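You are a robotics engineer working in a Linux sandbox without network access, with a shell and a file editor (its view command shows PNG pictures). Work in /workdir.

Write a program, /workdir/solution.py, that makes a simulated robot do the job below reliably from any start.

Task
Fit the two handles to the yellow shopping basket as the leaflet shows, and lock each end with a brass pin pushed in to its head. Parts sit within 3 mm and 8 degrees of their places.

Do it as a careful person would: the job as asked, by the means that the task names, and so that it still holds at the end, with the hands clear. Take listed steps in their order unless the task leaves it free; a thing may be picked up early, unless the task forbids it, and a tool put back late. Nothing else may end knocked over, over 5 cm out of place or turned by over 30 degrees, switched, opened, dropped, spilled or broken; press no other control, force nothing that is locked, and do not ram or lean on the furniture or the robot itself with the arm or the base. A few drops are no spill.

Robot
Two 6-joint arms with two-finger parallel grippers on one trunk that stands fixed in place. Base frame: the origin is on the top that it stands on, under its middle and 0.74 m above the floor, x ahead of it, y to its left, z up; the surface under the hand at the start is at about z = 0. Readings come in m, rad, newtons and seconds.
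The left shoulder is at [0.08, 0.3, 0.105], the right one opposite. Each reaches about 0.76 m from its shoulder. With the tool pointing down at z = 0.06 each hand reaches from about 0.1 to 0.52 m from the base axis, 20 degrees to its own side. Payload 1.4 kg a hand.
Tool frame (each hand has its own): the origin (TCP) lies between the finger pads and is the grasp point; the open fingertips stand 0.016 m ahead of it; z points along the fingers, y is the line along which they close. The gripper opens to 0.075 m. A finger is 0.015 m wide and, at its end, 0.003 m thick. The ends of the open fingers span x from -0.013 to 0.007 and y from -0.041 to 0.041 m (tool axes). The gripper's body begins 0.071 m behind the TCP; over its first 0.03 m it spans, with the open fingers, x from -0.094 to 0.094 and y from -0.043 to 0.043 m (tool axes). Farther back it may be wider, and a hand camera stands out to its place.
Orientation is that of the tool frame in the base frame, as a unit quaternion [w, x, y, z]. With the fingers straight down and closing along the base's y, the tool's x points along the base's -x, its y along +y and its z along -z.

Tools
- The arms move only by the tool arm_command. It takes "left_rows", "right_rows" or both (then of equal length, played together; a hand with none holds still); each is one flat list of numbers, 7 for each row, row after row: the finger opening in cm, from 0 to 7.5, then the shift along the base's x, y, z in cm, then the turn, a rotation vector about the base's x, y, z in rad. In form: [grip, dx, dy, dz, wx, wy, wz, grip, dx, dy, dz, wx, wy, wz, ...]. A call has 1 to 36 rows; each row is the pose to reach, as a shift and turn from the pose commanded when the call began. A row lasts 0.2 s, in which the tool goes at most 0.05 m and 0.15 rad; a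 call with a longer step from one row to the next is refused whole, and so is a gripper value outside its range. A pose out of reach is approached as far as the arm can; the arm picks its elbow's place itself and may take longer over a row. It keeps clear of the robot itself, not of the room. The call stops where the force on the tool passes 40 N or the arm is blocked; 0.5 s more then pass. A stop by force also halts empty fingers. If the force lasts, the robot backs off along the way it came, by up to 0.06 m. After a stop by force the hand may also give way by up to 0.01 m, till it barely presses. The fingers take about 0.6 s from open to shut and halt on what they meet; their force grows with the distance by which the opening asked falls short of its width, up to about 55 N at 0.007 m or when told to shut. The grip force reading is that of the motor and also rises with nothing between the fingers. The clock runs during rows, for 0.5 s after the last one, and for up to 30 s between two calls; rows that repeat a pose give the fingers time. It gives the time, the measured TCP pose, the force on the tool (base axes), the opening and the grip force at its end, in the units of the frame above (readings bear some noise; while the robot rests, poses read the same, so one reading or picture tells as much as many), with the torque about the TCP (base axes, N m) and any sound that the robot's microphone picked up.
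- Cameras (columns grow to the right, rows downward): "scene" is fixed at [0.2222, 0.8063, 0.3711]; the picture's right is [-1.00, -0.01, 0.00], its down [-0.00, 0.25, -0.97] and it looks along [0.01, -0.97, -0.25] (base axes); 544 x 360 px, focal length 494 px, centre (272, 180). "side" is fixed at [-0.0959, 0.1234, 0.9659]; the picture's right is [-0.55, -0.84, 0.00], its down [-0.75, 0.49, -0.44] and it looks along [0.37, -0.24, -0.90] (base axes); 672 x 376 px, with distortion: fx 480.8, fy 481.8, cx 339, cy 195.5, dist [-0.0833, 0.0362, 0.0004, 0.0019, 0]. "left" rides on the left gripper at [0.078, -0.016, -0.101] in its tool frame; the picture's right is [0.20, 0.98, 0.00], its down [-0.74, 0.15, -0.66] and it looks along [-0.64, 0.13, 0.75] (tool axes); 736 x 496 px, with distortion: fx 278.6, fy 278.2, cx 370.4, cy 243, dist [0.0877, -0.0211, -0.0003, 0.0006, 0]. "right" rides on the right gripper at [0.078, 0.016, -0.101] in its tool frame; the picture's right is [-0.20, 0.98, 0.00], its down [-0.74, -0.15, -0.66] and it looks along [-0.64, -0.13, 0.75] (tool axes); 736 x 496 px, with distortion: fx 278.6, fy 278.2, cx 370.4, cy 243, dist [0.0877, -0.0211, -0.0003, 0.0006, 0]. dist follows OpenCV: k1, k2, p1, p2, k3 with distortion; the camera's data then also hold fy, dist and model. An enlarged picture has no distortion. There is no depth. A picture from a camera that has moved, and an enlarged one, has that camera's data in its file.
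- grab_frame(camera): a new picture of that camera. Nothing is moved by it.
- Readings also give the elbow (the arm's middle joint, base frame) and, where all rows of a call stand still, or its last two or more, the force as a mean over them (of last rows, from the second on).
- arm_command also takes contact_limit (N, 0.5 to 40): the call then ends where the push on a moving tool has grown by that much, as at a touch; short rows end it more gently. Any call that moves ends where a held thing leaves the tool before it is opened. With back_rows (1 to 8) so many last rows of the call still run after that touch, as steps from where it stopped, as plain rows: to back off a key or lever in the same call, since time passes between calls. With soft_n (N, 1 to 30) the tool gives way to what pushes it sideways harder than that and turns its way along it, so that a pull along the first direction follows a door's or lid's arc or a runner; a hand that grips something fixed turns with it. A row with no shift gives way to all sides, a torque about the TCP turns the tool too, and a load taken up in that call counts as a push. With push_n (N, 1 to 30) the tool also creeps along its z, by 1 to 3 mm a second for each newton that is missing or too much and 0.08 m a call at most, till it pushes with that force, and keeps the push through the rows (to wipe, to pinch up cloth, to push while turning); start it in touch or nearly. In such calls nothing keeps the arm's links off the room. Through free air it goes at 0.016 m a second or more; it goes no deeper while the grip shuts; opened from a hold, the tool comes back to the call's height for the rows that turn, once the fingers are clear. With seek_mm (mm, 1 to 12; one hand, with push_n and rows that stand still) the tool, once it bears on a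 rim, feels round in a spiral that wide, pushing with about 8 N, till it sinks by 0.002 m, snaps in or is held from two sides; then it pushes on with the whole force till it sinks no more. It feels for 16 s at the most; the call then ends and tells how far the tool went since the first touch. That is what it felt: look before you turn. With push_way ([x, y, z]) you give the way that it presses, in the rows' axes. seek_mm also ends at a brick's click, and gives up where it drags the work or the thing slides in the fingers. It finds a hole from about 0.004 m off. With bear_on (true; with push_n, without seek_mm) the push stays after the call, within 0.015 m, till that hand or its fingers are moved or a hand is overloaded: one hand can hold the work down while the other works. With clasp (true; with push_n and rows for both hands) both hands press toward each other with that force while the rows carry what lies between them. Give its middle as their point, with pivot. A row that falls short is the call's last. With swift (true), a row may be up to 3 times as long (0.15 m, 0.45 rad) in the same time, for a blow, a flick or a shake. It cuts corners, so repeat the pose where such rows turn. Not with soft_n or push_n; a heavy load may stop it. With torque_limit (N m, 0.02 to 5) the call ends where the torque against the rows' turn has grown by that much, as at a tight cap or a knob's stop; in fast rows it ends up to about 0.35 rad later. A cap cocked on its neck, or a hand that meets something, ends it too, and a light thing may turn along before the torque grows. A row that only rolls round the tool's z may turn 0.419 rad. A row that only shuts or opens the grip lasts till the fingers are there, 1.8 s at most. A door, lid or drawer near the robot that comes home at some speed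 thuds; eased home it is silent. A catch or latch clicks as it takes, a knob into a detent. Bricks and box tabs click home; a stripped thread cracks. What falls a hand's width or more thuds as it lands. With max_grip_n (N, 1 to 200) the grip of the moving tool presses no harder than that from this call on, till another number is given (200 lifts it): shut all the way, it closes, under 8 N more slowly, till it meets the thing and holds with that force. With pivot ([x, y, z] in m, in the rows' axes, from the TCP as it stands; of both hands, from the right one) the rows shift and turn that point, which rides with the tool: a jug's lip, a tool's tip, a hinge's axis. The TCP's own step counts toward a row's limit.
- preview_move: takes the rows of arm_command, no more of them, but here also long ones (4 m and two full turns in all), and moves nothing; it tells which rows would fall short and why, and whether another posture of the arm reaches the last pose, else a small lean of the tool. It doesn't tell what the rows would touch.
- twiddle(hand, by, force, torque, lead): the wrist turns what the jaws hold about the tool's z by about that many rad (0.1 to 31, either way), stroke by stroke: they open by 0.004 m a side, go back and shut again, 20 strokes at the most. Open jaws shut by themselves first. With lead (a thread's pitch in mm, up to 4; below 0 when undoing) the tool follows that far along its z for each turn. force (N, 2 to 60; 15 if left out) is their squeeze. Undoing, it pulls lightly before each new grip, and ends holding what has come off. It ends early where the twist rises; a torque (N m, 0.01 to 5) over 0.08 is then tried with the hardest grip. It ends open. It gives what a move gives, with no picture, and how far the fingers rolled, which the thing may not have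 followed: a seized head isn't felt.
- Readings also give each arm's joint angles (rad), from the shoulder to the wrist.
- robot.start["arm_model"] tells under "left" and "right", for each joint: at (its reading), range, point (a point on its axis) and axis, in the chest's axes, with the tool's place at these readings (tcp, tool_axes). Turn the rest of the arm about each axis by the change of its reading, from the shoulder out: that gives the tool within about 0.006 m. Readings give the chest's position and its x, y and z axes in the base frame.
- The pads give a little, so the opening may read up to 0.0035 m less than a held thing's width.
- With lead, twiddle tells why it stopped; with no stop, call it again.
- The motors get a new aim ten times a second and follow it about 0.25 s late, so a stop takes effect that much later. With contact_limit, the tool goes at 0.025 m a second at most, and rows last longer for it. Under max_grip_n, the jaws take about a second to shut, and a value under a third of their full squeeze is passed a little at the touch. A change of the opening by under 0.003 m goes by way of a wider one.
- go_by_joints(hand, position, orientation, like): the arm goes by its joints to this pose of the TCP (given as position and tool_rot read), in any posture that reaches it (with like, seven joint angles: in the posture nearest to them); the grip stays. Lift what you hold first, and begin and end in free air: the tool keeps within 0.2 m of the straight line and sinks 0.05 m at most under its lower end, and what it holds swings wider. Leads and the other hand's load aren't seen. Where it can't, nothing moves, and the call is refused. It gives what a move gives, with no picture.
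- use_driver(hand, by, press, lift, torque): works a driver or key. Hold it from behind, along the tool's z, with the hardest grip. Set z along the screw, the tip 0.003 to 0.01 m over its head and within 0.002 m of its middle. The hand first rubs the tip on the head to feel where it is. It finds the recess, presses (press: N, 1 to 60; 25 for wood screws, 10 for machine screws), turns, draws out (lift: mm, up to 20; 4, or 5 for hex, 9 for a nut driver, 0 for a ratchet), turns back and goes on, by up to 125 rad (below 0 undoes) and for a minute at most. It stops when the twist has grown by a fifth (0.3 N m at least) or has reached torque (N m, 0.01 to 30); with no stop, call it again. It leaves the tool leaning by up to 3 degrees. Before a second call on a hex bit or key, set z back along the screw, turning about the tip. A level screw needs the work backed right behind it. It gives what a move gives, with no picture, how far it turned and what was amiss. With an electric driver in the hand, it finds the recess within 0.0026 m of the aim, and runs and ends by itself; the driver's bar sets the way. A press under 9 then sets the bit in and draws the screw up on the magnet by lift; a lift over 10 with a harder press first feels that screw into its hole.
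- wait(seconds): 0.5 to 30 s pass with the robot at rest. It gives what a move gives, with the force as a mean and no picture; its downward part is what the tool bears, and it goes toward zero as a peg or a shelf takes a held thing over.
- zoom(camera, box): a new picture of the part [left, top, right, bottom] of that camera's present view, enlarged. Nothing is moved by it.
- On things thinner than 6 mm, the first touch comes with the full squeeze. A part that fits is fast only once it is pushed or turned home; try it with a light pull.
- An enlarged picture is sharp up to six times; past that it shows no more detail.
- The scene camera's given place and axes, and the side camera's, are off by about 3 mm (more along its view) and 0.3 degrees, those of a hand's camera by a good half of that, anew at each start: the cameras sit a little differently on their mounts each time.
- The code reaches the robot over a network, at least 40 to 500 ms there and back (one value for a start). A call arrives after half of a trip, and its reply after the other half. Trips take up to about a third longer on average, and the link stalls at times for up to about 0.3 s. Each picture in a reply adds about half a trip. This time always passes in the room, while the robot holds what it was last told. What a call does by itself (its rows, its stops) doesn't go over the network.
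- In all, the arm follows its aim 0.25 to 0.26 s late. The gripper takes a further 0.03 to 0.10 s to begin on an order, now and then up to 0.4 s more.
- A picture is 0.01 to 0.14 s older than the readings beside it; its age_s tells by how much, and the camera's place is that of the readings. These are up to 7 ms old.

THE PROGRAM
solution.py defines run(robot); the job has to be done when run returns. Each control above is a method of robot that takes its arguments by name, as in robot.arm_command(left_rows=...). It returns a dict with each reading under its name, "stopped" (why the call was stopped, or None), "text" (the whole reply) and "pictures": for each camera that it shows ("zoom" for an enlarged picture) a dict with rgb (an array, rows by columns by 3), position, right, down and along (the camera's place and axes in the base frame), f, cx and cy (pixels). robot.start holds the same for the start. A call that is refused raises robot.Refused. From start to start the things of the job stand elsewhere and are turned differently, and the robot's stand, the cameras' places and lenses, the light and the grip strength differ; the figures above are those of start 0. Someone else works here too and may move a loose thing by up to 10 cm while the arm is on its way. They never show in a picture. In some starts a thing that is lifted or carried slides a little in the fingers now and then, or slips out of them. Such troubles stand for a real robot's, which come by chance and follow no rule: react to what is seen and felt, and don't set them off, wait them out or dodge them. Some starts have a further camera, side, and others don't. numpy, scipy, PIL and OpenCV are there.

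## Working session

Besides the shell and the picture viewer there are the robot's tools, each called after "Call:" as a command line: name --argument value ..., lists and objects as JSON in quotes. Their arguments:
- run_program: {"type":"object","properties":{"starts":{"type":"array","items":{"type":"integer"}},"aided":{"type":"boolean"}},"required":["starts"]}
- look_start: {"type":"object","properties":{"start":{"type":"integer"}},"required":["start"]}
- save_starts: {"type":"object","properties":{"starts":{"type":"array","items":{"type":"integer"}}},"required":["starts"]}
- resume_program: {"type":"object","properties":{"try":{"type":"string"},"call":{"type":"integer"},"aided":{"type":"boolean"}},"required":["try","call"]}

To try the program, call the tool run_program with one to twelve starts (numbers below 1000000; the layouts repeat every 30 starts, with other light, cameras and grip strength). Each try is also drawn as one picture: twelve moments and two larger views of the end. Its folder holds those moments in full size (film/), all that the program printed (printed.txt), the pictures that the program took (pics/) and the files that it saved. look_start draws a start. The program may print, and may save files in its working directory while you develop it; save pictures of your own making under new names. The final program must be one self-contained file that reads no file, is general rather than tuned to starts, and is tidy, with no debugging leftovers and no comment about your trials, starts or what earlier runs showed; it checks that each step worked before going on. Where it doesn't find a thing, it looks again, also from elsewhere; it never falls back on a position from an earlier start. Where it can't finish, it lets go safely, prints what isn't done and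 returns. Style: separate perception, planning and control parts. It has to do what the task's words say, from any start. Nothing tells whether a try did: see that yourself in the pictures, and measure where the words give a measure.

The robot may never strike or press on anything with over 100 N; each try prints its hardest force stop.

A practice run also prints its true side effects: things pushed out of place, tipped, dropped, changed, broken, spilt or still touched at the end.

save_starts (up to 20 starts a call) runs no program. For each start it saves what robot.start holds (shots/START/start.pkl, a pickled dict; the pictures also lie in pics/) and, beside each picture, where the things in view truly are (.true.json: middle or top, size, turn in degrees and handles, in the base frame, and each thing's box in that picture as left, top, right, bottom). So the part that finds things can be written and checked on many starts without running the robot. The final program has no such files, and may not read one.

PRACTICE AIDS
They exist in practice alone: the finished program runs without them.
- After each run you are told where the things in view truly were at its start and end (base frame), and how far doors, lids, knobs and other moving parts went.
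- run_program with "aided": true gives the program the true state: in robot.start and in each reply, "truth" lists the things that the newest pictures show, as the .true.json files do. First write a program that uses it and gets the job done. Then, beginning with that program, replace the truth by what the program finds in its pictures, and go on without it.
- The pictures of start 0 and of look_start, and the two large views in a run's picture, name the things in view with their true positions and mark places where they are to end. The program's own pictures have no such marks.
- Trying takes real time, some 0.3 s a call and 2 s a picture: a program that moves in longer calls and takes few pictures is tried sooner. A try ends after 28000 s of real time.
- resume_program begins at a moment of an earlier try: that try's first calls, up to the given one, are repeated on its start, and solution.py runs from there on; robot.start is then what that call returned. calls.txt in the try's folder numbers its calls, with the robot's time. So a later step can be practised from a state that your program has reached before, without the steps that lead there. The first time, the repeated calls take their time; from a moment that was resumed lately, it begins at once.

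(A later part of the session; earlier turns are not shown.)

```bash
cd /workdir; cat src/50_kinematics.py src/52_paths.py src/58_scene.py
```

```text
# =============================================================================
# Planning: the arms' geometry
# =============================================================================

SIDES = {"left": 1.0, "right": -1.0}
OPEN = 0.075
# Joints: azimuth, shoulder, elbow, wrist pitch, wrist lean, roll.
JOINT_LOW = np.array([-2.0, -1.536, 0.56, -1.536, -1.536, -2.059])
JOINT_HIGH = np.array([2.0, 2.059, 3.054, 1.536, 1.536, 2.059])
UPPER_ARM, FOREARM, WRIST_DROP = 0.264, np.array([0.245, 0, 0.06]), 0.074
WRIST_TO_TCP = np.array([0.044, 0, 0.1662])
FINGERS_DOWN = np.diag([-1.0, 1.0, -1.0])
JOINT_OFFSETS = np.array([(0, 0, 0), (0.02, 0, 0.105), (0, 0, UPPER_ARM), FOREARM, (0, 0, -WRIST_DROP), (0, 0, 0)])
JOINT_AXES = (2, 1, 1, 1, 0, 2)
JOINT_ZEROS = np.array([0, 0, np.pi / 2, np.pi / 2, 0, 0])


def arm_base(side):
    return np.array([0.06, 0.3 * side, 0.0])


def rest_joints(side):
    return np.array([0.15 * side, -0.5, 1.55, 1.3, 0, 0])


def link_frames(side, joints):
    """Frames of the six links and of the tool, for joint angles of any array shape."""
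    angles = np.asarray(joints) - JOINT_ZEROS
    frame = np.broadcast_to(pose(arm_base(side)), (*angles.shape[:-1], 4, 4))
    frames = []
    for index, axis in enumerate(JOINT_AXES):
        step = np.tile(pose(JOINT_OFFSETS[index]), (*angles.shape[:-1], 1, 1))
        a, b = (axis + 1) % 3, (axis + 2) % 3
        step[..., a, a] = step[..., b, b] = np.cos(angles[..., index])
        step[..., b, a] = np.sin(angles[..., index])
        step[..., a, b] = -step[..., b, a]
        frame = frame @ step
        frames.append(frame)
    return [*frames, frame @ pose(FINGERS_DOWN @ WRIST_TO_TCP, FINGERS_DOWN)]


def tool_frame(side, joints):
    return link_frames(side, joints)[-1]


def joints_for(side, tools):
    """Joint angles, elbow up, for tool poses of any array shape; not a number where out of reach."""
    wrist = tools[..., :3, 3] - tools[..., :3, :3] @ WRIST_TO_TCP - arm_base(side)
    azimuth = np.arctan2(wrist[..., 1], wrist[..., 0])
    rows = tools[..., :3, :3] @ FINGERS_DOWN
    cos, sin = np.cos(azimuth)[..., None], np.sin(azimuth)[..., None]
    ahead, aside = cos * rows[..., 0, :] + sin * rows[..., 1, :], cos * rows[..., 1, :] - sin * rows[..., 0, :]
    lean = -np.arcsin(np.clip(aside[..., 2], -1, 1))
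    pitch, roll = np.arctan2(ahead[..., 2], rows[..., 2, 2]), np.arctan2(aside[..., 0], aside[..., 1])
    out = length(wrist[..., :2]) - JOINT_OFFSETS[1, 0] + WRIST_DROP * np.sin(pitch)
    up = wrist[..., 2] - JOINT_OFFSETS[1, 2] + WRIST_DROP * np.cos(pitch)
    span = np.hypot(out, up)
    spread = (UPPER_ARM ** 2 + span ** 2 - FOREARM @ FOREARM) / (2 * UPPER_ARM * span)
    shoulder = np.arctan2(out, up) - np.arccos(np.where(np.abs(spread) < 0.99, spread, np.nan))
    rise = np.arctan2(up - UPPER_ARM * np.cos(shoulder), out - UPPER_ARM * np.sin(shoulder))
    elbow = np.arctan2(FOREARM[2], FOREARM[0]) - rise - shoulder + np.pi / 2
    return np.stack([azimuth, shoulder, elbow, pitch + np.pi - shoulder - elbow, lean, roll], -1)


def joint_room(joints):
    """The smallest distance of any joint from its end; below zero where out of reach."""
    return np.nan_to_num(np.minimum(joints - JOINT_LOW, JOINT_HIGH - joints).min(-1), nan=-1.0)


def hull_points(pieces, spacing):
    """Points along all lines between the corners of each convex piece, thinned to about the spacing."""
    blend = np.linspace(0, 1, 21)[:, None, None, None]
    cloud = np.concatenate([(blend * piece[:, None] + (1 - blend) * piece).reshape(-1, 3) for piece in pieces])
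    kept, gaps = [], np.full(len(cloud), np.inf)
    for point in np.concatenate(pieces):
        if len(kept) == 0 or length(np.array(kept) - point).min() > 2 * MM:
            kept.append(point)
            gaps = np.minimum(gaps, length(cloud - point))
    while gaps.max() > spacing:
        kept.append(cloud[gaps.argmax()])
        gaps = np.minimum(gaps, length(cloud - kept[-1]))
    return np.array(kept)


def beads(start, end, count, radius):
    return np.c_[np.linspace(start, end, count), np.full(count, radius)]


FINGER_POINTS = np.r_[hull_points(FINGER_PIECES[:1], 6 * MM), hull_points([*FINGER_PIECES[1:], CARRIAGE], 14 * MM)]
PALM_POINTS = hull_points([PALM], 18 * MM)
# Balls (x, y, z, radius) that fill each link, by the link's index.
LINK_BALLS = {1: beads((0, 0, 0.03), (0, 0, UPPER_ARM), 6, 0.042),
              2: beads((0.04, 0, 0.06), FOREARM, 6, 0.037),
              3: np.r_[beads((0.035, 0, -0.025), (0.055, 0, -0.074), 2, 0.035), beads((0.07, 0, -0.074), 0, 1, 0.033)]}


def hand_balls(side, gap, palm=True):
    """Balls that make up the hand, in tool axes: fingers first."""
    finger = FINGER_POINTS + gap / 2 * EY
    points = np.r_[finger, finger * (1, -1, 1), PALM_POINTS[:palm * len(PALM_POINTS)]]
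    camera = (0.086, -0.0176 * side, -0.11)
    return np.r_[np.c_[points, np.zeros(len(points))],
                 beads((-0.044, 0, -0.11), (-0.044, 0, -0.185), 4, 0.032), beads((-0.08, 0, -0.105), 0, 1, 0.022),
                 beads((-0.005, 0, -0.11), camera, 9, 0.007), beads(camera, 0, 1, 0.019)]


def placed(frames, balls):
    """Balls given in the frames (N, 4, 4), in base axes: (N, M, 4)."""
    centres = balls[:, :3] @ frames[:, :3, :3].transpose(0, 2, 1) + frames[:, None, :3, 3]
    return np.concatenate([centres, np.broadcast_to(balls[:, 3:], (*centres.shape[:2], 1))], -1)


# =============================================================================
# Planning: room to move
# =============================================================================

PLENTY, GUIDED = 22 * MM, 7 * MM
JOINT_LEVERS = np.array([0.35, 0.35, 0.3, 0.22, 0.16, 0.11])


@dataclass
class Box:
    """An obstacle, its edges rounded. Slack is credited to the distance from one that the hand's camera has in sight."""
    frame: np.ndarray
    half: np.ndarray
    rounding: float = 0.0
    slack: float = 0.0

    def bounds(self):
        return self.frame[:3, 3], np.abs(self.frame[:3, :3]) @ self.half

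    def distance(self, points):
        beyond = np.abs((points - self.frame[:3, 3]) @ self.frame[:3, :3]) - (self.half - self.rounding)
        return length(np.maximum(beyond, 0)) + np.minimum(beyond.max(-1), 0) + (self.slack - self.rounding)

    def corners(self):
        return carry(self.frame, CUBE * self.half)

    def hides(self, eye, points):
        """Which of the points lie behind the box for an eye at that place."""
        start = (eye - self.frame[:3, 3]) @ self.frame[:3, :3]
        sight = (points - self.frame[:3, 3]) @ self.frame[:3, :3] - start + 1e-9
        first, second = (-self.half - start) / sight, (self.half - start) / sight
        enter, leave = np.minimum(first, second).max(-1), np.maximum(first, second).min(-1)
        return (enter < leave) & (leave > 0) & (enter < 1)


def box_between(frame, low, high):
    low, high = np.array(low, float), np.array(high, float)
    return Box(frame @ pose((low + high) / 2), np.abs(high - low) / 2)


def box_along(start, end, half_width):
    start, end = np.array(start, float), np.array(end, float)
    along = unit(end - start)
    across = unit(np.cross(along, EX if abs(along[0]) < 0.9 else EY))
    return Box(pose((start + end) / 2, np.c_[along, across, np.cross(along, across)]),
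               np.array([length(end - start) / 2, half_width, half_width]))


def rounded(box, radius):
    """The box, grown by the radius on all sides."""
    return Box(box.frame, box.half + radius, radius)


def capsule(start, end, radius):
    return rounded(box_along(start, end, 0), radius)


def basket_boxes(frame):
    x, y = BASKET_HALF + 2.5 * MM
    walls = [((-x, side * y, 0), (x, side * (y - 5 * MM), BASKET_HEIGHT)) for side in (-1, 1)]
    walls += [((side * x, -y, 0), (side * (x - 5 * MM), y, BASKET_HEIGHT)) for side in (-1, 1)]
    return [box_between(frame, *ends) for ends in [*walls, *socket_boxes()]]


def basket_hull(frame):
    return box_between(frame, (*-BASKET_HALF - 2 * MM, 0), (*BASKET_HALF + 2 * MM, BASKET_HEIGHT))


def basket_mouth(frame):
    """The space from which a thing would fall into the basket."""
    return box_between(frame, (*-BASKET_HALF + 0.015, 0), (*BASKET_HALF - 0.015, 1))


def holder_box(frame):
    return box_between(frame, HOLDER_SIZE * (-0.5, -0.5, 0), HOLDER_SIZE * (0.5, 0.5, 1))


def wall_box(y):
    return box_between(np.eye(4), (-0.3, y - 0.3, 0), (0.9, y, 0.8))


def leaflet_boxes(frame):
    """The leaning board and the stand behind it; the frame is at the middle of its foot, x pointing behind it."""
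    board = frame @ pose(rotation=turn(LEAFLET_LEAN * EY))
    return [box_between(board, (0, -LEAFLET_HALF, 0), (0.1, LEAFLET_HALF, LEAFLET_SLOPE)),
            box_between(frame, (0.1, -LEAFLET_HALF, 0), (0.2, LEAFLET_HALF, 0.18))]


def handle_boxes(frame):
    angles = np.linspace(0, np.pi, 7)
    line = np.r_[[SOCKET_X * EX], np.c_[SOCKET_X * np.cos(angles), 0 * angles, ARCH_Z + SOCKET_X * np.sin(angles)], [-SOCKET_X * EX]]
    return [Box(frame @ pose((a + b) / 2, np.c_[unit(b - a), EY, np.cross(unit(b - a), EY)]),
                np.array([length(b - a) / 2 + MM, HANDLE_THICKNESS / 2, LEG_WIDTH / 2 + MM])) for a, b in zip(line, line[1:])]


def pin_boxes(frame):
    return [box_between(frame, (-HEAD_HALF, -HEAD_RADIUS, -HEAD_RADIUS), (PIN_TIP, HEAD_RADIUS, HEAD_RADIUS))]


# The arms' feet and the post between them; then the upper arm, in its own axes.
ROBOT_BOXES = [*(rounded(box_between(pose(arm_base(side)), (-0.021, -0.092, 0), (0.021, 0.092, 0.047)), 0.017) for side in (-1, 1)),
               *(capsule(arm_base(side), arm_base(side) + 0.105 * EZ, 0.045) for side in (-1, 1)),
               capsule((0, 0, 0), (0, 0, 0.033), 0.054), capsule((0, 0, 0), (0, 0, 0.082), 0.037),
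               capsule((0, 0, 0.1), (-0.173, 0, 0.55), 0.023)]
UPPER_ARM_BOXES = [capsule((0, 0, 0), (0, 0, 0.03), 0.048), capsule((0, 0, 0), (0, 0, UPPER_ARM), 0.037)]


def arm_boxes(side, joints, gap):
    """A resting arm as an obstacle for the other one."""
    frames = link_frames(side, joints)
    shoulder, elbow, wrist, hand = (frames[index][:3, 3] for index in (1, 2, 3, 4))
    wide = max(0.045, gap / 2 + 0.027)
    tool = frames[-1]
    return [capsule(shoulder, elbow, 0.044), box_along(carry(frames[2], (0, 0, 0.05)), wrist, 0.038),
            box_between(frames[3], (-0.035, -0.036, -0.105), (0.1, 0.036, 0.035)),
            box_along(hand, carry(tool, (-0.044, 0, -0.08)), 0.032),
            box_between(tool, (-0.095, -wide, -0.12), (0.008, wide, -0.03)),
            box_between(tool, (-0.052, -gap / 2 - 0.017, -0.03), (0.006, gap / 2 + 0.017, 0.016)),
            box_along(carry(tool, (0, 0, -0.11)), carry(tool, (0.105, -0.02 * side, -0.11)), 0.018)]


def clearance(balls, obstacles, room):
    """Lowers each entry of room to the distance of that set of balls (N, M, 4) from the obstacles."""
    if not balls.size:
        return room
    centres, radii = balls[..., :3], balls[..., 3]
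    low, high = (centres - radii[..., None]).min(1), (centres + radii[..., None]).max(1)
    for obstacle in obstacles:
        middle, span = obstacle.bounds()
        rows = np.flatnonzero((np.maximum(low - middle, middle - high) - span).max(1) < room)
        if len(rows):
            near = (np.abs(centres[rows] - middle) - span).max(-1) - radii[rows] < room[rows, None]
            index, columns = np.nonzero(near)
            rows = rows[index]
            np.minimum.at(room, rows, obstacle.distance(centres[rows, columns]) - radii[rows, columns])
    return room


@dataclass
class Space:
    """What one arm has to keep clear of, with its opening, the balls of what it carries and where that may not go."""
    side: float
    obstacles: list
    other_arm: list
    gap: float
    load: np.ndarray = field(default_factory=lambda: np.zeros((0, 4)))
    offsets: np.ndarray = field(default_factory=lambda: np.zeros(6))
    barred: list = field(default_factory=list)

    def joints(self, tools):
        return joints_for(self.side, tools)

    def room(self, joints, enough=0.03, near_tips=0.0):
        """The distance to the nearest obstacle for each set of joint angles, up to enough.

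        Fingertips and what they hold are guided by sight, so near_tips is credited to them.
        """
        shape = np.shape(joints)[:-1]
        joints = np.reshape(joints, (-1, 6))
        result = np.full(len(joints), -1.0)
        valid = np.flatnonzero(joint_room(joints - self.offsets) > 0)
        for chunk in np.array_split(valid, len(valid) // 300 + 1) if len(valid) else ():
            result[chunk] = self._room(joints[chunk], enough, near_tips)
        return result.reshape(shape)

    def _room(self, joints, enough, near_tips):
        """The wrist also keeps ahead of the arm's upright axis, past which the arm would swing round."""
        frames = link_frames(self.side, joints)
        hand = hand_balls(self.side, self.gap)
        guided = np.r_[np.clip(1.3 - length(hand[:, [0, 2]]) / 0.06, 0, 1), np.ones(len(self.load))]
        balls = placed(frames[-1], np.r_[hand, self.load])
        room = np.minimum(enough, (balls[..., 2] - balls[..., 3] + 0.03 * guided * (near_tips > 0)).min(1))
        room = np.minimum(room, np.sum((frames[4] - frames[0])[:, :3, 3] * frames[0][:, :3, 0], -1) - 0.02)
        balls[..., 3] -= near_tips * guided
        upper, fore, wrist = (placed(frames[index], balls) for index, balls in LINK_BALLS.items())
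        links = np.concatenate([upper[:, 2:], fore, wrist], 1)
        room = clearance(balls, self.obstacles + self.other_arm, room)
        room = clearance(placed(frames[-1], hand_balls(self.side, OPEN)), self.other_arm, room)
        room = clearance(links, self.obstacles + self.other_arm, np.minimum(room, (links[..., 2] - links[..., 3]).min(1)))
        room = clearance(balls[:, len(hand):], ROBOT_BOXES + self.barred, room)
        return self._body_room(joints - self.offsets, room)

    def _body_room(self, readings, room):
        """The robot guards its own body by the joints' readings, and as if the fingers were always open."""
        frames = link_frames(self.side, readings)
        hand = hand_balls(self.side, OPEN, palm=False)
        hand[:, 3] = np.maximum(hand[:, 3] - 3 * MM, 0)
        balls = [placed(frames[-1], hand), placed(frames[2], LINK_BALLS[2]), placed(frames[3], LINK_BALLS[3])]
        room = clearance(np.concatenate(balls, 1), ROBOT_BOXES, room)
        return clearance(placed(inverse(frames[1]) @ frames[-1], hand), UPPER_ARM_BOXES, room)

    def load_room(self, balls):
        return clearance(balls, self.obstacles + self.other_arm + ROBOT_BOXES, np.full(len(balls), PLENTY)).min()

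    def least_room(self, ways, room=None):
        """For each way, a row of tool poses with guided fingertips, the least room on it; no more than the room given."""
        joints = self.joints(ways)
        room = np.minimum(PLENTY if room is None else room, 0.14 * joint_room(joints - self.offsets).min(1) + 2 * MM)
        for column in joints.swapaxes(0, 1):
            open_ways = room > 0
            room[open_ways] = np.minimum(room[open_ways], self.room(column[open_ways], PLENTY, GUIDED))
        return room

    def path(self, start, goal, margin, rng):
        """Corners of a free way through joint space, or None. Near a cramped end the margin shrinks."""
        ends = np.array([start, goal])
        end_rooms = self.room(ends, margin) - 1.5 * MM

        def free(joints):
            away = np.abs((joints[:, None] - ends) * JOINT_LEVERS).sum(-1)
            return (self.room(joints, margin) >= np.minimum(margin, (end_rooms + 0.05 * away).min(1))).all()

        def passable(first, second):
            way = np.linspace(first, second, int(np.abs((second - first) * JOINT_LEVERS).sum() / 0.012) + 2)
            return free(way[2::5]) and free(way)

        if passable(start, goal):
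            return [start, goal]
        trees = [[(start, None)], [(goal, None)]]
        for attempt in range(600):
            grown, other = trees[attempt % 2], trees[1 - attempt % 2]
            near = start + np.clip(rng.uniform(-0.3, 1.3), 0, 1) * (goal - start)
            aim = near + rng.uniform(0.2, 1) * (rng.normal(size=6) * (0.3, 0.35, 0.35, 0.4, 0.4, 0.5) - (0, 0.2, 0.35, 0.1, 0, 0))
            aim = np.clip(aim, JOINT_LOW + 0.1, JOINT_HIGH - 0.1)
            if free(aim[None]) and link_to(grown, aim, passable) and link_to(other, aim, passable):
                return shortened(branch(trees[0])[::-1] + branch(trees[1])[1:], passable)
        return None


def link_to(tree, aim, passable):
    for index in np.argsort([length((node - aim) * JOINT_LEVERS) for node, _ in tree])[:2]:
        if passable(tree[index][0], aim):
            tree.append((aim, index))
            return True
    return False


def branch(tree):
    """The nodes from the newest one back to the root."""
    index, nodes = len(tree) - 1, []
    while index is not None:
        node, index = tree[index]
        nodes.append(node)
    return nodes


def shortened(corners, passable):
    for index in range(len(corners) - 2, 0, -1):
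        before, corner, after = corners[index - 1:index + 2]
        closer = (before + after) / 4 + corner / 2
        if passable(before, after):
            del corners[index]
        elif passable(before, closer) and passable(closer, after):
            corners[index] = closer
    return corners


def between(start, end, count):
    """Poses on the straight line from one pose to another, both included."""
    spin = rotvec(end @ inverse(start))
    return np.array([pose(start[:3, 3] + share * (end[:3, 3] - start[:3, 3]), turn(share * spin) @ start[:3, :3])
                     for share in np.linspace(0, 1, count + 1)])


# =============================================================================
# Planning: the scene
# =============================================================================

def seat(basket, side):
    """Where a handle stands in the sockets on one side of the basket."""
    return basket @ pose((0, side * SLOT_Y, SEATED_Z))


def hole(basket, side, end):
    """The frame of a pin that is home in a socket."""
    return basket @ upright(end * SOCKET_X, side * (SOCKET_FACE + HEAD_HALF), -side * np.pi / 2, HOLE_Z)


LEG_ENDS = np.array([-SOCKET_X * EX, SOCKET_X * EX])
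SOCKETS = list(itertools.product((-1, 1), (-1, 1)))
# Before the first look: the most room that the things on the table may take.
UNSEEN = [box_between(np.eye(4), (0.07, -0.5, 0), (0.6, 0.5, 0.125)), wall_box(-0.47),
          box_between(pose((0.39, 0, 0), turn(LEAFLET_LEAN * EY)), (0, -0.8, 0), (0.2, 0.8, LEAFLET_SLOPE))]


def besides(things, one):
    return [thing for thing in things if thing is not one]


@dataclass
class Scene:
    """Where things are. Handles and pins are the loose ones; fitted and pinned name the sides and sockets that hold one."""
    basket: np.ndarray = None
    handles: list = field(default_factory=list)
    pins: list = field(default_factory=list)
    holders: list = field(default_factory=list)
    others: list = field(default_factory=lambda: copy.deepcopy(UNSEEN))
    fitted: list = field(default_factory=list)
    pinned: list = field(default_factory=list)
    pictures: list = field(default_factory=list)

    def drift(self, motion):
        """Follows a change in what is known of the arms, which shifts all that they have seen."""
        for frame in (*self.handles, *self.pins, *self.holders, *(box.frame for box in self.others),
                      *(picture.camera for picture in self.pictures)):
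            frame[:] = motion @ frame

    def without(self, thing):
        return replace(self, basket=None if thing is self.basket else self.basket,
                       handles=besides(self.handles, thing), pins=besides(self.pins, thing))

    def on_basket(self):
        boxes = [box for side in self.fitted for box in handle_boxes(seat(self.basket, side))]
        return boxes + [box for socket in self.pinned for box in pin_boxes(hole(self.basket, *socket))]

    def on_basket_except(self, points):
        """What is on the basket, but for the one handle or pin that those points belong to."""
        groups = [handle_boxes(seat(self.basket, side)) for side in self.fitted]
        groups += [pin_boxes(hole(self.basket, *socket)) for socket in self.pinned]
        return [box for group in groups for box in group if np.min([part.distance(points) for part in group], 0).mean() > 4 * MM]

    def basket_parts(self):
        return [] if self.basket is None else basket_boxes(self.basket) + self.on_basket()

    def obstacles(self):
        boxes = [*self.others, *map(holder_box, self.holders), *self.basket_parts()]
        boxes += [box for handle in self.handles for box in handle_boxes(handle)]
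        return boxes + [box for pin in self.pins for box in pin_boxes(pin)]

    def hides(self, eyes, pin):
        """For each eye, whether the basket or a holder hides a part of the pin."""
        boxes = [basket_hull(self.basket), *map(holder_box, self.holders)]
        points = carry(pin, PIN_BALLS[:1 if hangs(pin) else None, :3])
        return np.any([box.hides(eyes[..., None, :], points) for box in boxes], (0, -1))

    def distance(self, points):
        """How far the points are from the nearest thing."""
        return np.min([box.distance(points) for box in [*self.obstacles(), *ROBOT_BOXES, basket_hull(self.basket)]], 0)


def take_stock(scene):
    """Fills in the holders, the handles and everything else from the scene's pictures."""
    scene.holders = find_holders(scene.pictures)
    scene.pins = [pin for pin in scene.pins
                  if not hangs(pin) or any(holder_box(holder).distance(pin[:3, 3]) < 0.016 for holder in scene.holders)]
    handles = [find_handle(scene.pictures, holder) for holder in scene.holders]
    scene.handles = [handle for handle in handles if handle is not None]
    standing = [*map(holder_box, scene.holders), *(box for handle in scene.handles for box in handle_boxes(handle))]
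    ground = Ground(scene.pictures, standing)
    leaflet, wall = ground.leaflet(), wall_box(ground.right_end())
    known = [basket_hull(scene.basket), *standing, *ROBOT_BOXES, wall, *(box for pin in scene.pins for box in pin_boxes(pin)),
             box_between(leaflet, (0, -LEAFLET_HALF - 0.02, 0), (0.3, LEAFLET_HALF + 0.02, 0.02))]
    scene.others = [wall, *leaflet_boxes(leaflet), *ground.clutter(known)]
    scene.pictures = []
```

```bash
cd /workdir; cat src/34_parts.py src/36_table.py src/56_views.py
```

```text
# =============================================================================
# Perception: the shapes of handles, pins and holders
# =============================================================================

class HandleShape:
    """A flat arch. Origin: midway between the ends of its legs; x across the legs, z up."""

    colour = staticmethod(handle_colour)
    ROUNDING = 0.7 * MM

    def __init__(self):
        edges = []
        for sign, rim in itertools.product((-1, 1), (-1, 1)):
            x = sign * (SOCKET_X + rim * LEG_WIDTH / 2)
            edges += [((x, 0, z), (sign * rim, 0, 0), HANDLE_THICKNESS) for z in np.arange(9 * MM, ARCH_Z, 3 * MM)]
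            for angle in np.arange(0.04, np.pi / 2, 0.08):
                out = np.array([sign * np.cos(angle), 0, np.sin(angle)])
                edges.append((abs(x) * out + ARCH_Z * EZ, rim * out, HANDLE_THICKNESS))
            edges += [((sign * SOCKET_X + rim * x, 0, 0), -EZ, 5 * MM) for x in np.array([0.7, 2.1, 3.5]) * MM]
        self.points, self.normals, self.thickness = map(np.array, zip(*edges))

    def outline(self, eye):
        """Points, tangents and outward directions of the outline that an eye at that place sees.

        A face seen at a grazing angle mirrors its surroundings and so counts as lying outside.
        """
        sight = unit(eye - self.points)
        rim = np.sum(self.normals * sight, -1)
        parts = []
        for face in (-1, 1):
            flat = face * sight[:, 1]
            use = (np.maximum(rim, flat) > 0.25) & (np.minimum(rim, flat) < 0.14)
            corner, tangents = self.normals[use] + face * EY, np.cross(self.normals[use], EY)
            across = unit(np.cross(tangents, sight[use]))
            across *= np.sign(np.sum(across * corner, -1))[:, None]
            points = self.points[use] + face * self.thickness[use, None] / 2 * EY + self.ROUNDING * (across - corner)
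            parts.append((points, tangents, across))
        return [np.concatenate(column) for column in zip(*parts)]


class PinShape:
    """A round pin. Origin: the middle of its head; x points to its tip."""

    colour = staticmethod(brass_colour)
    # Corners of its profile: place along x, and radius.
    PROFILE = np.array([(-HEAD_HALF, 0), (-HEAD_HALF, HEAD_RADIUS - 0.9 * MM), (-HEAD_HALF + 0.9 * MM, HEAD_RADIUS),
                        (HEAD_HALF, HEAD_RADIUS), (HEAD_HALF + 1e-6, SHANK_RADIUS), (PIN_TIP - 2.4 * MM, SHANK_RADIUS),
                        (PIN_TIP, MM)])

    def outline(self, eye):
        """Points, tangents and outward directions of the outline that an eye at that place sees."""
        toward = unit(eye * (0, 1, 1))
        aside = np.cross(EX, toward)
        edges = []
        for (low, radius), (high, _) in self.PROFILE[2:4], self.PROFILE[4:6]:
            sine = radius / max(length(eye[1:]), 1.1 * radius)
            for out in (sine * toward + sign * np.sqrt(1 - sine ** 2) * aside for sign in (-1, 1)):
                edges += [(x * EX + radius * out, EX, out) for x in np.arange(low + 0.8 * MM, high - 0.4 * MM, 0.9 * MM)]
        for index, facing, count in ((1, -1, 36), (2, -1, 36), (3, 1, 36), (5, 1, 16), (6, 1, 8)):
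            x, radius = self.PROFILE[index]
            for angle in np.arange(count) * 2 * np.pi / count:
                out = np.cos(angle) * toward + np.sin(angle) * aside
                edges.append((x * EX + radius * out, np.cross(EX, out), unit(facing * EX + out)))
        points, tangents, outward = map(np.array, zip(*edges))
        sight = unit(points - eye)
        across = unit(np.cross(sight, tangents))
        across *= np.sign(np.sum(across * outward, -1))[:, None]
        rays = (points + 0.08 * MM * across)[:, None] + np.arange(-32, 32, 0.25)[:, None] * MM * sight[:, None]
        free = (length(rays[..., 1:]) > np.interp(rays[..., 0], *self.PROFILE[1:].T, left=-1, right=-1)).all(1)
        return points[free], tangents[free], across[free]


class HeldPinShape(PinShape):
    """What shows of a pin against the bare table, between the fingers of a tool at that pose in its frame."""

    def __init__(self, tool):
        self.to_tool = inverse(tool)

    @staticmethod
    def colour(rgb):
        return ramp(tint(rgb)[..., 0], -0.12, -0.03)

    def outline(self, eye):
        points, tangents, outward = super().outline(eye)
        rays = (points + 0.4 * MM * outward)[:, None] + np.arange(-70, 30)[:, None] * MM * unit(points - eye)[:, None]
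        x, y, z = np.moveaxis(carry(self.to_tool, rays), -1, 0)
        use = ~((np.abs(y) > HEAD_RADIUS - 0.8 * MM) & (x < 8 * MM) & (z < 17 * MM)).any(1)
        return points[use], tangents[use], outward[use]


class HeadShape(PinShape):
    """What shows of a pin that sits in its socket."""

    def outline(self, eye):
        parts = super().outline(eye)
        return [part[parts[0][:, 0] < HEAD_HALF - 0.2 * MM] for part in parts]


class HolderShape:
    """The wooden block in which a handle stands. Origin: under its middle."""

    colour = staticmethod(wood_colour)

    @staticmethod
    def outline(eye):
        """Points, tangents and outward directions of the outline that an eye at that place sees."""
        edges = []
        for axis, side in itertools.product((0, 1), (-1, 1)):
            out, run = side * (EX, EY)[axis], (EY, EX)[axis]
            faces_eye = eye @ out > HOLDER_SIZE[axis] / 2
            edges += [(out * HOLDER_SIZE / 2 + share * run * HOLDER_SIZE + (not faces_eye) * HOLDER_SIZE[2] * EZ, run, out)
                      for share in np.linspace(-0.45, 0.45, 19)]
        return map(np.array, zip(*edges))


HANDLE, PIN, HEAD, HOLDER = HandleShape(), PinShape(), HeadShape(), HolderShape()


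def fit_held_pin(picture, guess, tool):
    """The pin between the fingers of the tool; it may have slid or turned there."""
    shape, picture = HeldPinShape(inverse(guess) @ tool), copy.copy(picture)
    picture.free = np.ones_like(picture.free)
    spread = np.array([6 * MM, 1.5 * MM, MM, 0.001, 0.04, 0.01])
    best = Fit(guess)
    for sink, tilt in itertools.product((0, -4 * MM, 4 * MM), (0, -0.25, 0.25)):
        start = guess @ nudge([0, 0, sink, 0, tilt, 0])
        best = max(best, fit_outline(shape, [picture], guess, spread, MM * np.array([4, 3, 2, 1.2, 0.8, 0.5]), start), key=lambda fit: fit.likeness)
        if best.likeness > 0.9:
            break
    return best


def fit_head(picture, home):
    """The head of a pin that is in, or partly in, the hole."""
    spread = np.array([5 * MM, MM, 0.7 * MM, 0.001, 0.04, 0.05])
    mouth = pose(HEAD_HALF * EX)
    guesses = [home @ mouth @ nudge([0, 0, 0, 0, -sag, 0]) @ pose(-(HEAD_HALF + out * MM) * EX)
               for out, sag in ((0, 0.04), (4, 0.06), (8, 0.1), (12, 0.17))]
    fits = [fit_outline(HEAD, [picture], guess, spread, MM * np.array([4, 3, 2, 1, 0.6])) for guess in guesses]
    return max(fits, key=lambda fit: fit.edges * fit.likeness)


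def in_fingers(held):
    """How freely a thing with that pose in the tool's axes moves between the pads, as a covariance in its own axes."""
    slopes = np.column_stack([six(inverse(held) @ nudge(1e-4 * step) @ held) / 1e-4 for step in np.eye(6)])
    return slopes @ np.diag(np.square([6 * MM, 6 * MM, 6 * MM, 0.0015, 0.1, 0.0015])) @ slopes.T


UPRIGHT = np.array([6 * MM, 6 * MM, 6 * MM, 0.02, 0.05, 0.06])


def fit_handle(pictures, guess, spread=UPRIGHT):
    """A handle's pose, from a guess that may be off by about a leg's width."""
    starts = [guess] + [guess @ nudge([x, 0, z, 0, 0, 0]) for x, z in MM * np.array([(9, 0), (-9, 0), (0, 9), (0, -9)])]
    best = Fit(guess)
    for start in starts:
        fit = fit_outline(HANDLE, pictures, guess, spread, MM * np.array([9, 6, 4, 2.5, 1.5, 1]), start)
        best = max(best, fit, key=lambda fit: fit.likeness)
        if best.likeness > 0.7:
            break
    return best


# =============================================================================
# Perception: what stands on the table
# =============================================================================

CELL = 4 * MM
ON_TABLE = np.array([0.02, 0.02, 0.003, 0.01, 0.01, 0.2])
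PIN_REACHES = MM * np.array([6, 4, 3, 2, 1, 0.6])
HANGING_Z, TIP_DOWN = HOLDER_SIZE[2] + HEAD_HALF, turn(np.pi / 2 * EY)


def table_grid(step, height=0.0):
    xs, ys = np.meshgrid(np.arange(-0.02, 0.66, step), np.arange(-0.76, 0.64, step), indexing="ij")
    return np.stack([xs, ys, np.full(xs.shape, height)], -1)


def in_work_area(points):
    x, y = points[..., 0], points[..., 1]
    return (x > 0.02) & (x < 0.56) & (np.hypot(x - 0.06, np.abs(y) - 0.22) < 0.5) & (np.abs(y) < 0.55)


def votes(pictures, points, colour):
    """For each point: how many pictures show it, and how many of them in that colour."""
    seen, agreeing = np.zeros((2, *points.shape[:-1]), np.float32)
    for picture in pictures:
        shown = picture.sees(points)
        seen += shown
        agreeing[shown] += colour(picture.colours(points[shown]))
    return seen, agreeing


def best_matches(evidence, pattern, reach, yaws, count):
    """The places, and their scores up to 1, where a map of the table agrees best with a pattern that may be turned."""
    steps = CELL * np.arange(-int(reach / CELL), int(reach / CELL) + 1)
    around = np.stack([*np.meshgrid(steps, steps, indexing="ij"), np.zeros((len(steps), len(steps)))], -1)
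    scores = []
    for yaw in yaws:
        weights = pattern(*np.moveaxis(around @ turn(yaw * EZ), -1, 0)[:2]).astype(np.float32)
        weights /= np.where(weights > 0, 2 * (weights > 0).sum(), 2 * (weights < 0).sum())
        scores.append(cv2.filter2D(evidence.astype(np.float32), -1, weights, borderType=cv2.BORDER_CONSTANT))
    cells = table_grid(CELL)
    best, choice = np.max(scores, 0) * in_work_area(cells), np.argmax(scores, 0)
    for _ in range(count):
        index = np.unravel_index(best.argmax(), best.shape)
        yield upright(*cells[index][:2], yaws[choice[index]]), best[index]
        best = best * (length(cells - cells[index]) > reach)


def holder_pattern(x, y):
    beyond = np.maximum(np.abs(x) - HOLDER_SIZE[0] / 2, np.abs(y) - HOLDER_SIZE[1] / 2)
    return 1.0 * ((beyond < 0) & (beyond > -0.02)) - ((beyond > 0) & (beyond < 0.02))


def leaflet_pattern(x, y):
    inside = (x > 0) & (np.abs(y) < LEAFLET_HALF)
    return 1.0 * (inside & (x < 0.024)) - (~inside & (np.abs(x) < 0.024) & (np.abs(y) < LEAFLET_HALF + 0.04))


def find_holders(pictures):
    seen, wood = votes(pictures, table_grid(CELL, HOLDER_SIZE[2]), wood_colour)
    evidence = (2 * wood - seen) / (seen + 0.3)
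    return [fit_holder(pictures, frame).frame
            for frame, score in best_matches(evidence, holder_pattern, 0.11, np.radians(np.arange(-90, 90, 4)), 2) if score > 0.3]


def fit_holder(pictures, guess):
    fit = fit_outline(HOLDER, pictures, guess, ON_TABLE, MM * np.array([10, 6, 4, 2.5]))
    return replace(fit, frame=upright(*fit.frame[:2, 3], yaw_of(fit.frame)))


def stored(holder):
    """The two places in a holder where its handle may stand."""
    return [holder @ pose((0, side * HOLDER_OFFSET, STORED_Z)) for side in (-1, 1)]


def find_handle(pictures, holder):
    """The handle that stands in the holder, or None."""
    angles = np.linspace(0, np.pi, 25)
    arch = np.c_[SOCKET_X * np.cos(angles), 0 * angles, ARCH_Z + SOCKET_X * np.sin(angles)]
    counts = [np.sum(votes(pictures, carry(place, arch), handle_colour), 1) for place in stored(holder)]
    shares = [agreeing / (seen + 10) for seen, agreeing in counts]
    return stored(holder)[int(np.argmax(shares))] if max(shares) > 0.2 else None


class Ground:
    """What the pictures tell of each cell of the table top: bare, taken by something, or neither."""

    def __init__(self, pictures, hiding):
        self.pictures, self.cells = pictures, table_grid(CELL, 6 * MM)
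        seen, table = votes([picture.among(hiding) for picture in pictures], self.cells, table_colour)
        self.bare = (table > 0.5) & (table > 0.5 * seen)
        self.taken = (seen > 0) & ~self.bare

    def leaflet(self):
        evidence = (1.0 * self.taken - self.bare) * (np.abs(self.cells[..., 1]) < 0.42)
        return next(best_matches(evidence, leaflet_pattern, 0.26, np.radians(np.arange(-24, 25, 2)), 1))[0]

    def right_end(self):
        """How far the table is seen to reach to the right."""
        rows = (self.cells[:, 0, 0] > 0.15) & (self.cells[:, 0, 0] < 0.5)
        return self.cells[0, np.argmax(self.bare[rows].mean(0) > 0.5), 1]

    def clutter(self, known):
        """Boxes around whatever stands on the table apart from the known boxes."""
        taken = self.taken & (self.cells[..., 0] > 0.03) & (self.cells[..., 0] < 0.6)
        for box in known:
            taken[taken] = box.distance(self.cells[taken]) > 0.012
        taken = cv2.morphologyEx(taken.astype(np.uint8), cv2.MORPH_OPEN, np.ones((2, 2), np.uint8), borderValue=0)
        count, labels = cv2.connectedComponents(taken)
        patches = [self.cells[labels == label] for label in range(1, count)]
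        return [self._box_on(patch) for patch in patches if len(patch) > 5]

    def _box_on(self, patch):
        """A box on the cells, as high as no picture shows the table through it."""
        levels = np.arange(0.024, 0.3, 0.004)
        columns = patch[::len(patch) // 150 + 1, None] * (1, 1, 0) + levels[:, None] * EZ
        empty = votes(self.pictures, columns, table_colour)[1] > 0.5
        empty[:, -1] = True
        (x, y), size, degrees = cv2.minAreaRect(patch[:, :2].astype(np.float32))
        height = np.percentile(levels[empty.argmax(1)], 95)
        return Box(upright(x, y, np.radians(degrees), height / 2), np.r_[np.add(size, 3 * CELL), height] / 2)


def brass_spots(picture, whole):
    """Places on the table that show a patch of brass colour of about a pin's size, with at least that share of its edge."""
    brass = ((deep_brass_colour(picture.rgb) > 0.5) & (picture.free > 0)).astype(np.uint8)
    _, _, stats, middles = cv2.connectedComponentsWithStats(cv2.morphologyEx(brass, cv2.MORPH_CLOSE, np.ones((5, 5))))
    places = picture.on_level(middles, HEAD_RADIUS)
    areas = stats[:, cv2.CC_STAT_AREA] * ((places - picture.eye) @ picture.camera[:3, 2] / picture.focal[0]) ** 2
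    places = places[(areas > 25 * MM ** 2) & (areas < 700 * MM ** 2) & in_work_area(places)]
    ring = np.array([(np.cos(angle), np.sin(angle), 0) for angle in np.arange(0, 6.28, 0.2)])
    return [place for place in places if picture.sees(place + 0.014 * ring).mean() >= whole
            and table_colour(picture.colours(place + 0.024 * ring)).mean() > 0.3 * whole]


def brass_patch(picture, place):
    """The pixels of the brass patch that an enlarged picture shows nearest to the place."""
    brass = ((deep_brass_colour(cv2.GaussianBlur(picture.rgb, (0, 0), 1.5)) > 0.5) & (picture.free > 0)).astype(np.uint8)
    scale = picture.focal[0] / length(place - picture.eye)
    _, labels, stats, middles = cv2.connectedComponentsWithStats(cv2.dilate(brass, np.ones((int(3 * MM * scale) | 1,) * 2)))
    misses = np.where(stats[:, cv2.CC_STAT_AREA] > (8 * MM * scale) ** 2, length(middles - picture.pixels(place)), np.inf)
    misses[0] = 0.025 * scale
    return np.argwhere((labels == misses.argmin()) & (brass > 0))[:, ::-1]


def fit_lying_pin(picture, patch, expected=()):
    """The best fit of a lying pin to the patch. One with an expected yaw is preferred."""
    points = picture.on_level(patch, HEAD_RADIUS)
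    middle = points.mean(0)
    along = np.linalg.svd(points - middle, full_matrices=False)[2][0]
    yaws = np.arctan2(along[1], along[0]) + np.array([0, np.pi, 0.5, -0.5, np.pi + 0.5, np.pi - 0.5])
    spread = np.array([0.01, 0.01, 0.002, 0.001, 0.01, 0.5])
    fits = [fit_outline(PIN, [picture], upright(*middle[:2], yaw, HEAD_RADIUS) @ pose(-3 * MM * EX), spread, PIN_REACHES)
            for yaw in (*yaws, *expected)]
    return max(fits, key=lambda fit: fit.edges * (1 + 0.15 * any(abs(wrap(yaw_of(fit.frame) - yaw)) < 0.2 for yaw in expected)))


def fit_hanging_pin(picture, patch):
    """The fit to the patch of a pin that hangs by its head on a holder's edge."""
    guess = pose(picture.on_level(patch, HANGING_Z).mean(0), TIP_DOWN)
    return fit_outline(HEAD, [picture], guess, np.array([0.002, 0.01, 0.01, 0.001, 0.05, 0.05]), PIN_REACHES)


def fit_any_pin(picture, patch):
    fit = fit_lying_pin(picture, patch)
    return fit if fit.likeness > 0.85 else max(fit, fit_hanging_pin(picture, patch), key=lambda fit: fit.likeness)


def is_pin(fit):
    return fit.likeness > 0.55 and fit.edges >= (25 if hangs(fit.frame) else 45)


def hangs(pin):
    return pin[2, 0] < -0.7


def squared(pin):
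    """The pin, exactly level or upright."""
    return pose(pin[:3, 3], TIP_DOWN if hangs(pin) else turn(yaw_of(pin) * EZ))


def at_rest(pin):
    """The pin, exactly level or upright and at its proper height."""
    return shifted(squared(pin), ((HANGING_Z if hangs(pin) else HEAD_RADIUS) - pin[2, 3]) * EZ)


# =============================================================================
# Planning: where to look from
# =============================================================================

def survey_postures(side, mount, rng):
    """Postures from which the hand's camera looks down at the table."""
    joints = rng.uniform((-1.7, -1.0, 0.9, 0.0, -0.9, -1.9), (0.7, 0.5, 2.4, 1.42, 0.9, 1.9), (30000, 6)) * (side, 1, 1, 1, 1, 1)
    tools = tool_frame(side, joints)
    cameras = tools @ mount
    ahead = cameras[:, :3, :3] @ unit(np.array([0, -0.35, 1]))
    aim = cameras[:, :3, 3] + ahead * (cameras[:, 2, 3:] - 0.05) / np.maximum(-ahead[:, 2:], 1e-3)
    joints = joints[in_work_area(aim) & (tools[:, 2, 3] > 0.15) & (cameras[:, 2, 3] > 0.17)][:2500]
    return joints[Space(side, [], [], OPEN).room(joints) > 0.025]


def aimed_postures(side, mount, eyes, target, rng):
    """Postures with the camera at one of the eyes and the target somewhere in its picture, above the fingers."""
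    along = unit(target - eyes)
    right = unit(np.cross(along, rng.normal(size=eyes.shape)))
    aside = Rotation.from_rotvec(rng.uniform((-0.5, -0.5, 0), (-0.1, 0.5, 0), eyes.shape)).as_matrix()
    cameras = np.tile(np.eye(4), (len(eyes), 1, 1))
    cameras[:, :3, :3], cameras[:, :3, 3] = np.stack([right, np.cross(along, right), along], -1) @ aside, eyes
    joints = joints_for(side, cameras @ inverse(mount))
    return joints[joint_room(joints) > 0.12]


class Viewpoints:
    """Postures of one arm, from which to choose a place for its camera."""

    def __init__(self, side, mount, lens, joints):
        self.joints, self.cameras, self.lens = joints, tool_frame(side, joints) @ mount, lens
        self.eyes = self.cameras[:, :3, 3]

    def sees(self, points, hiding):
        """For each posture and point: whether it shows in the picture, clear of the fingers and the boxes."""
        parts = []
        for cameras in np.array_split(self.cameras, len(self.cameras) * len(points) // 200000 + 1):
            eyes = cameras[:, None, :3, 3]
            seen = self.lens.shows(self.lens.project((points - eyes) @ cameras[:, :3, :3]))
            rows, columns = np.nonzero(seen)
            for box in hiding:
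                seen[rows, columns] &= ~box.hides(eyes[rows, 0], points[columns])
            parts.append(seen)
        return np.concatenate(parts)

    def sees_basket(self, basket, hiding):
        """For each posture, the share of the basket that shows."""
        return self.sees(carry(basket_hull(basket).frame, 0.7 * CUBE * basket_hull(basket).half), hiding).mean(1)

    def apart_from(self, boxes, points):
        """For each posture, the share of the points that have none of the boxes before or behind them."""
        eyes = self.eyes[:, None]
        far = eyes + unit(points - eyes)
        return 1 - np.any([box.hides(eyes, far) for box in boxes] + [np.zeros(far.shape[:2])], 0).mean(1)

    def travel(self, joints):
        return length((self.joints - joints) * JOINT_LEVERS)

    def ranked(self, scores, space, start, margin=0.022):
        """Indices of the free postures that score above zero, best first; near ones are preferred."""
        order = np.argsort(-scores / (1 + 0.5 * self.travel(start)))[:400]
        order = order[scores[order] > 0]
        return order[space.room(self.joints[order], margin) >= margin]


def around(rng, frame, low, high, count=6000):
    return carry(frame, rng.uniform(low, high, (count, 3)))


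def handle_eyes(handle, rng):
    """Places that face a handle's flat side from somewhat above."""
    yaw, rise, distance = rng.uniform((-0.85, 0.1, 0.16), (0.85, 0.95, 0.34), (8000, 3)).T
    yaw += np.pi * rng.integers(2, size=len(yaw))
    offsets = distance[:, None] * np.c_[np.sin(yaw) * np.cos(rise), np.cos(yaw) * np.cos(rise), np.sin(rise)]
    return carry(handle, offsets + ARCH_Z * EZ)


def bare_behind(eyes, points, scene, boxes):
    """For each eye (N, 1, 3), the share of its points behind which only the table top shows."""
    sight = unit(points - eyes)
    ground = eyes + sight * eyes[..., 2:] / np.maximum(-sight[..., 2:], 0.05)
    on_table = (ground[..., 0] > 0) & (ground[..., 0] < 0.6) & (ground[..., 1] < 0.5)
    hidden = [box.hides(eyes, ground) for box in [*scene.obstacles(), basket_hull(scene.basket), *ROBOT_BOXES, *boxes]]
    return (on_table & ~np.any(hidden, 0)).mean(1)
```

```bash
cd /workdir; cat pt.sh; cat tmp/press.py; W=170 ./pt.sh 029_start33 660 760
```

```text
#!/bin/bash
# compact trace of a run: pt.sh RUN [from] [to]
awk -v a=${2:-0} -v b=${3:-99999} '$1>=a && $1<=b' runs/$1/trace.txt | grep -v " look " | grep -v "None {.stops so far" | sed 's/  */ /g; s/\[ /[/g; s/ \]/]/g' | awk '/ track /{t=$4" "$5; next} {print $0, (t?"T "t:""); t=""}' | cut -d' ' -f1,3- | sed -E 's/(line up \[[^]]*\]) \[[^]]*\]/\1/' | cut -c1-${W:-140}
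import glob,re,sys
n=0;one=0
for f in sorted(glob.glob('runs/02[569]*/trace.txt')+glob.glob('runs/0[3-9]*/trace.txt')):
    if len(sys.argv)>1 and not f.split('/')[1].startswith(sys.argv[1]): continue
    seq=[];last=None;want=False
    def flush():
        global n,one
        if seq:
            n+=1; one+=len(seq)==2
            if len(seq)>2: print(f.split('/')[1],n0,' '.join(seq))
    for l in open(f):
        w=l.replace('[',' ').replace(']',' ').split()
        if len(w)<4: continue
        if w[2]=='STEP':
            if w[3]=='insert_pin': flush(); seq=[]; n0=w[0]; mode='i'
            elif w[3] in('1.0','-1.0'): seq.append('P'); mode='p'
            else: mode=None
        if w[2]=='advance': last=-float(w[4]); want=True
        if w[2]=='head' and want:
            if mode=='i': seq.append('%.1f>'%last)
            seq.append('%.1f(%.0f,%.0f)'%(-float(w[5]),float(w[6]),float(w[7]))); want=False
    flush()
print(n,one)
663 line up [-0.1 -0.4 -0.2] [((-50, -88, 89), 93), ((-51, 89, 89), 93), ((50, -111, 90), 89)] 
666 advance 15.1 [-15.7 -0.1 -0.3 -0. 0.1 -0.3] gave 0.6 [-0.9 -1.4 -0.8] [((-50, -88, 89), 93), ((-51, 89, 89), 93), ((50, -107, 90), 89)] 
669 advance 11.2 [-11. -0. -0.8 -0.1 0.2 -0.3] gave 0.0 [-3.6 -2.1 -1.6] [((-50, -88, 89), 93), ((-51, 89, 89), 93), ((49, -102, 90), 89)] 
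672 advance 6.5 [-8.7 0.5 -0.6 -0.1 0.2 -0.6] gave 2.5 [0.2 -0.8 -0.9] [((-49, -89, 89), 93), ((-51, 88, 89), 93), ((50, -100, 90), 89)] 
675 advance 4.2 [-7.4 0.7 -0.8 -0.1 -0.1 -1.3] gave 2.9 [-0.9 -0.4 -1.] [((-50, -88, 89), 93), ((-50, 89, 89), 93), ((49, -98, 90), 89)] 
678 advance 2.9 [-6.4 -0.1 -0.6 -0.2 -0.2 -0.5] gave 3.2 [4.5 0.5 1.4] [((-49, -88, 89), 93), ((-51, 89, 89), 93), ((50, -97, 89), 89)] 
683 ODD right 0.95 69 chi 52.2 [263.7 31.2 1.5 0.5 0.1 -0.2] 
685 ODD right 0.95 69 chi 51.9 [263.8 31.2 1.6 0.5 0.1 -0.2] 
686 head 1.00 53 [-10. -2.2 -3.5 -0.6 -11.5 6.7] eye [0.0037 -0.0175 0.167] [((-49, -89, 89), 93), ((-50, 88, 89), 93), ((52, -98, 87), 102)] 
686 STEP -1.0 room 0.015 [-21.7 0. 5.3 0. 135. 0.] penalty 0.0 0.007 
691 line up [-3.9 -0.6 0.3] [((-49, -89, 89), 93), ((-50, 88, 89), 93), ((52, -98, 87), 102)] 
695 line up [-0.4 0.3 -3.2] [((-49, -89, 89), 93), ((-50, 88, 89), 93), ((52, -98, 87), 102)] 
699 line up [0.7 0.1 1.6] [((-49, -89, 89), 93), ((-50, 88, 89), 93), ((52, -98, 87), 102)] 
703 line up [0.3 0.3 -0.5] [((-49, -89, 89), 93), ((-50, 88, 89), 93), ((52, -98, 87), 102)] 
708 advance 7.5 [-9.3 0.1 0.3 0.4 -0.1 -0.2] gave 1.5 [-2.1 0. 0.] [((-48, -89, 89), 93), ((-51, 89, 89), 93), ((52, -98, 87), 102)] 
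710 advance 6.8 [-8.2 1.4 -0.3 0.4 -0.3 -0.8] gave 1.4 [1. -0.5 0.4] [((-50, -89, 89), 93), ((-50, 89, 89), 93), ((51, -99, 87), 102)] 
712 advance 5.7 [-5.2 2. -1.2 0.5 0.1 -0.] gave -0.4 [-1.7 0.4 1.5] [((-50, -89, 89), 93), ((-50, 88, 89), 93), ((51, -99, 87), 102)] 
714 advance 2.7 [-3.8 2. -1.4 0.4 -0.2 -0.7] gave 1.7 [0. -1.3 0.5] [((-51, -88, 89), 93), ((-50, 89, 89), 93), ((51, -99, 87), 103)] 
716 advance 1.3 [-2.5 2.1 -1.4 0.5 -0.2 -1.] gave 0.5 [-4. -0.8 0.4] [((-50, -88, 89), 93), ((-49, 89, 89), 93), ((52, -98, 87), 103)] 
718 advance -0.0 [0.1 2.6 -0.3 0. -0.3 -0.8] gave 0.8 [-1.8 -0.2 -0.4] [((-50, -88, 89), 93), ((-50, 89, 89), 93), ((52, -99, 87), 103)] 
722 head 0.91 48 [-10.3 -3.3 -3.1 -0.7 -9.4 8.2] eye [-0.0003 0.034 0.1663] [((-50, -88, 89), 93), ((-50, 89, 89), 93), ((52, -99, 87), 103)] 
722 STEP -1.0 room 0.0141 [-18.6 0. 9.7 175.7 -0. 39.] penalty 0.0 0.007 
726 line up [-3.7 0.5 -0.9] [((-50, -88, 89), 93), ((-50, 89, 89), 93), ((52, -99, 87), 103)] 
729 line up [-0.2 0.5 0.3] [((-50, -88, 89), 93), ((-50, 89, 89), 93), ((52, -99, 87), 103)] 
734 advance 7.8 [-9.2 -0.1 -0.6 0.6 0.2 -0.8] gave 1.6 [-0.3 0. -0.1] [((-50, -89, 89), 93), ((-50, 89, 89), 93), ((52, -99, 86), 104)] 
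736 advance 6.7 [-8.2 -1.7 0.5 0. 0. -0.2] gave -0.0 [-0.4 0.1 0.6] [((-50, -89, 89), 93), ((-50, 89, 89), 93), ((52, -99, 86), 103)] 
738 advance 5.7 [-5.3 0.2 0.7 -0. 0. -0.1] gave 0.5 [0.8 0.3 0.5] [((-50, -88, 89), 93), ((-50, 89, 89), 93), ((52, -99, 86), 105)] 
740 advance 2.8 [-2.5 1.6 0.2 0. -0. -0.1] gave 0.5 [0.3 -0.1 0.4] [((-50, -88, 89), 93), ((-51, 89, 89), 93), ((52, -99, 86), 106)] 
742 advance -0.0 [0.1 3.4 -0.8 0.3 0. -0.] gave 0.1 [-1.6 0.2 0.4] [((-49, -88, 89), 93), ((-50, 89, 89), 93), ((53, -98, 86), 106)] 
746 head 0.25 13 [2.2 0.9 -0.2 -0. -1.8 1.2] eye [-0.0424 -0.0097 0.1872] [((-49, -88, 89), 93), ((-50, 89, 89), 93), ((53, -99, 86), 105)] 
749 head 0.24 12 [2.4 1.1 -0. -0. -2. 0.4] eye [-0.0409 -0.053 0.1982] [((-49, -88, 89), 93), ((-50, 89, 89), 93), ((53, -99, 86), 105)] 
752 head 0.25 13 [2.3 0.5 -0.1 -0. -2. 1.6] eye [-0.0361 -0.0491 0.1651] [((-49, -88, 89), 93), ((-50, 89, 89), 93), ((53, -99, 86), 105)] 
752 TROUBLE a pin is not in its hole 
756 no basket 0.00 0 
757 spot 0.24 12 [502.2 106.1 31. 0.8 90.1 0.8] 
758 spot 0.00 0 [0. 0. 0. 0. 0. 0.] 
759 spot 0.35 17 [250.6 363.8 31.4 0.1 89.4 0.1] 
760 spot 0.41 20 [244.6 402.2 30.8 -0. 90.8 -0.] 
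```

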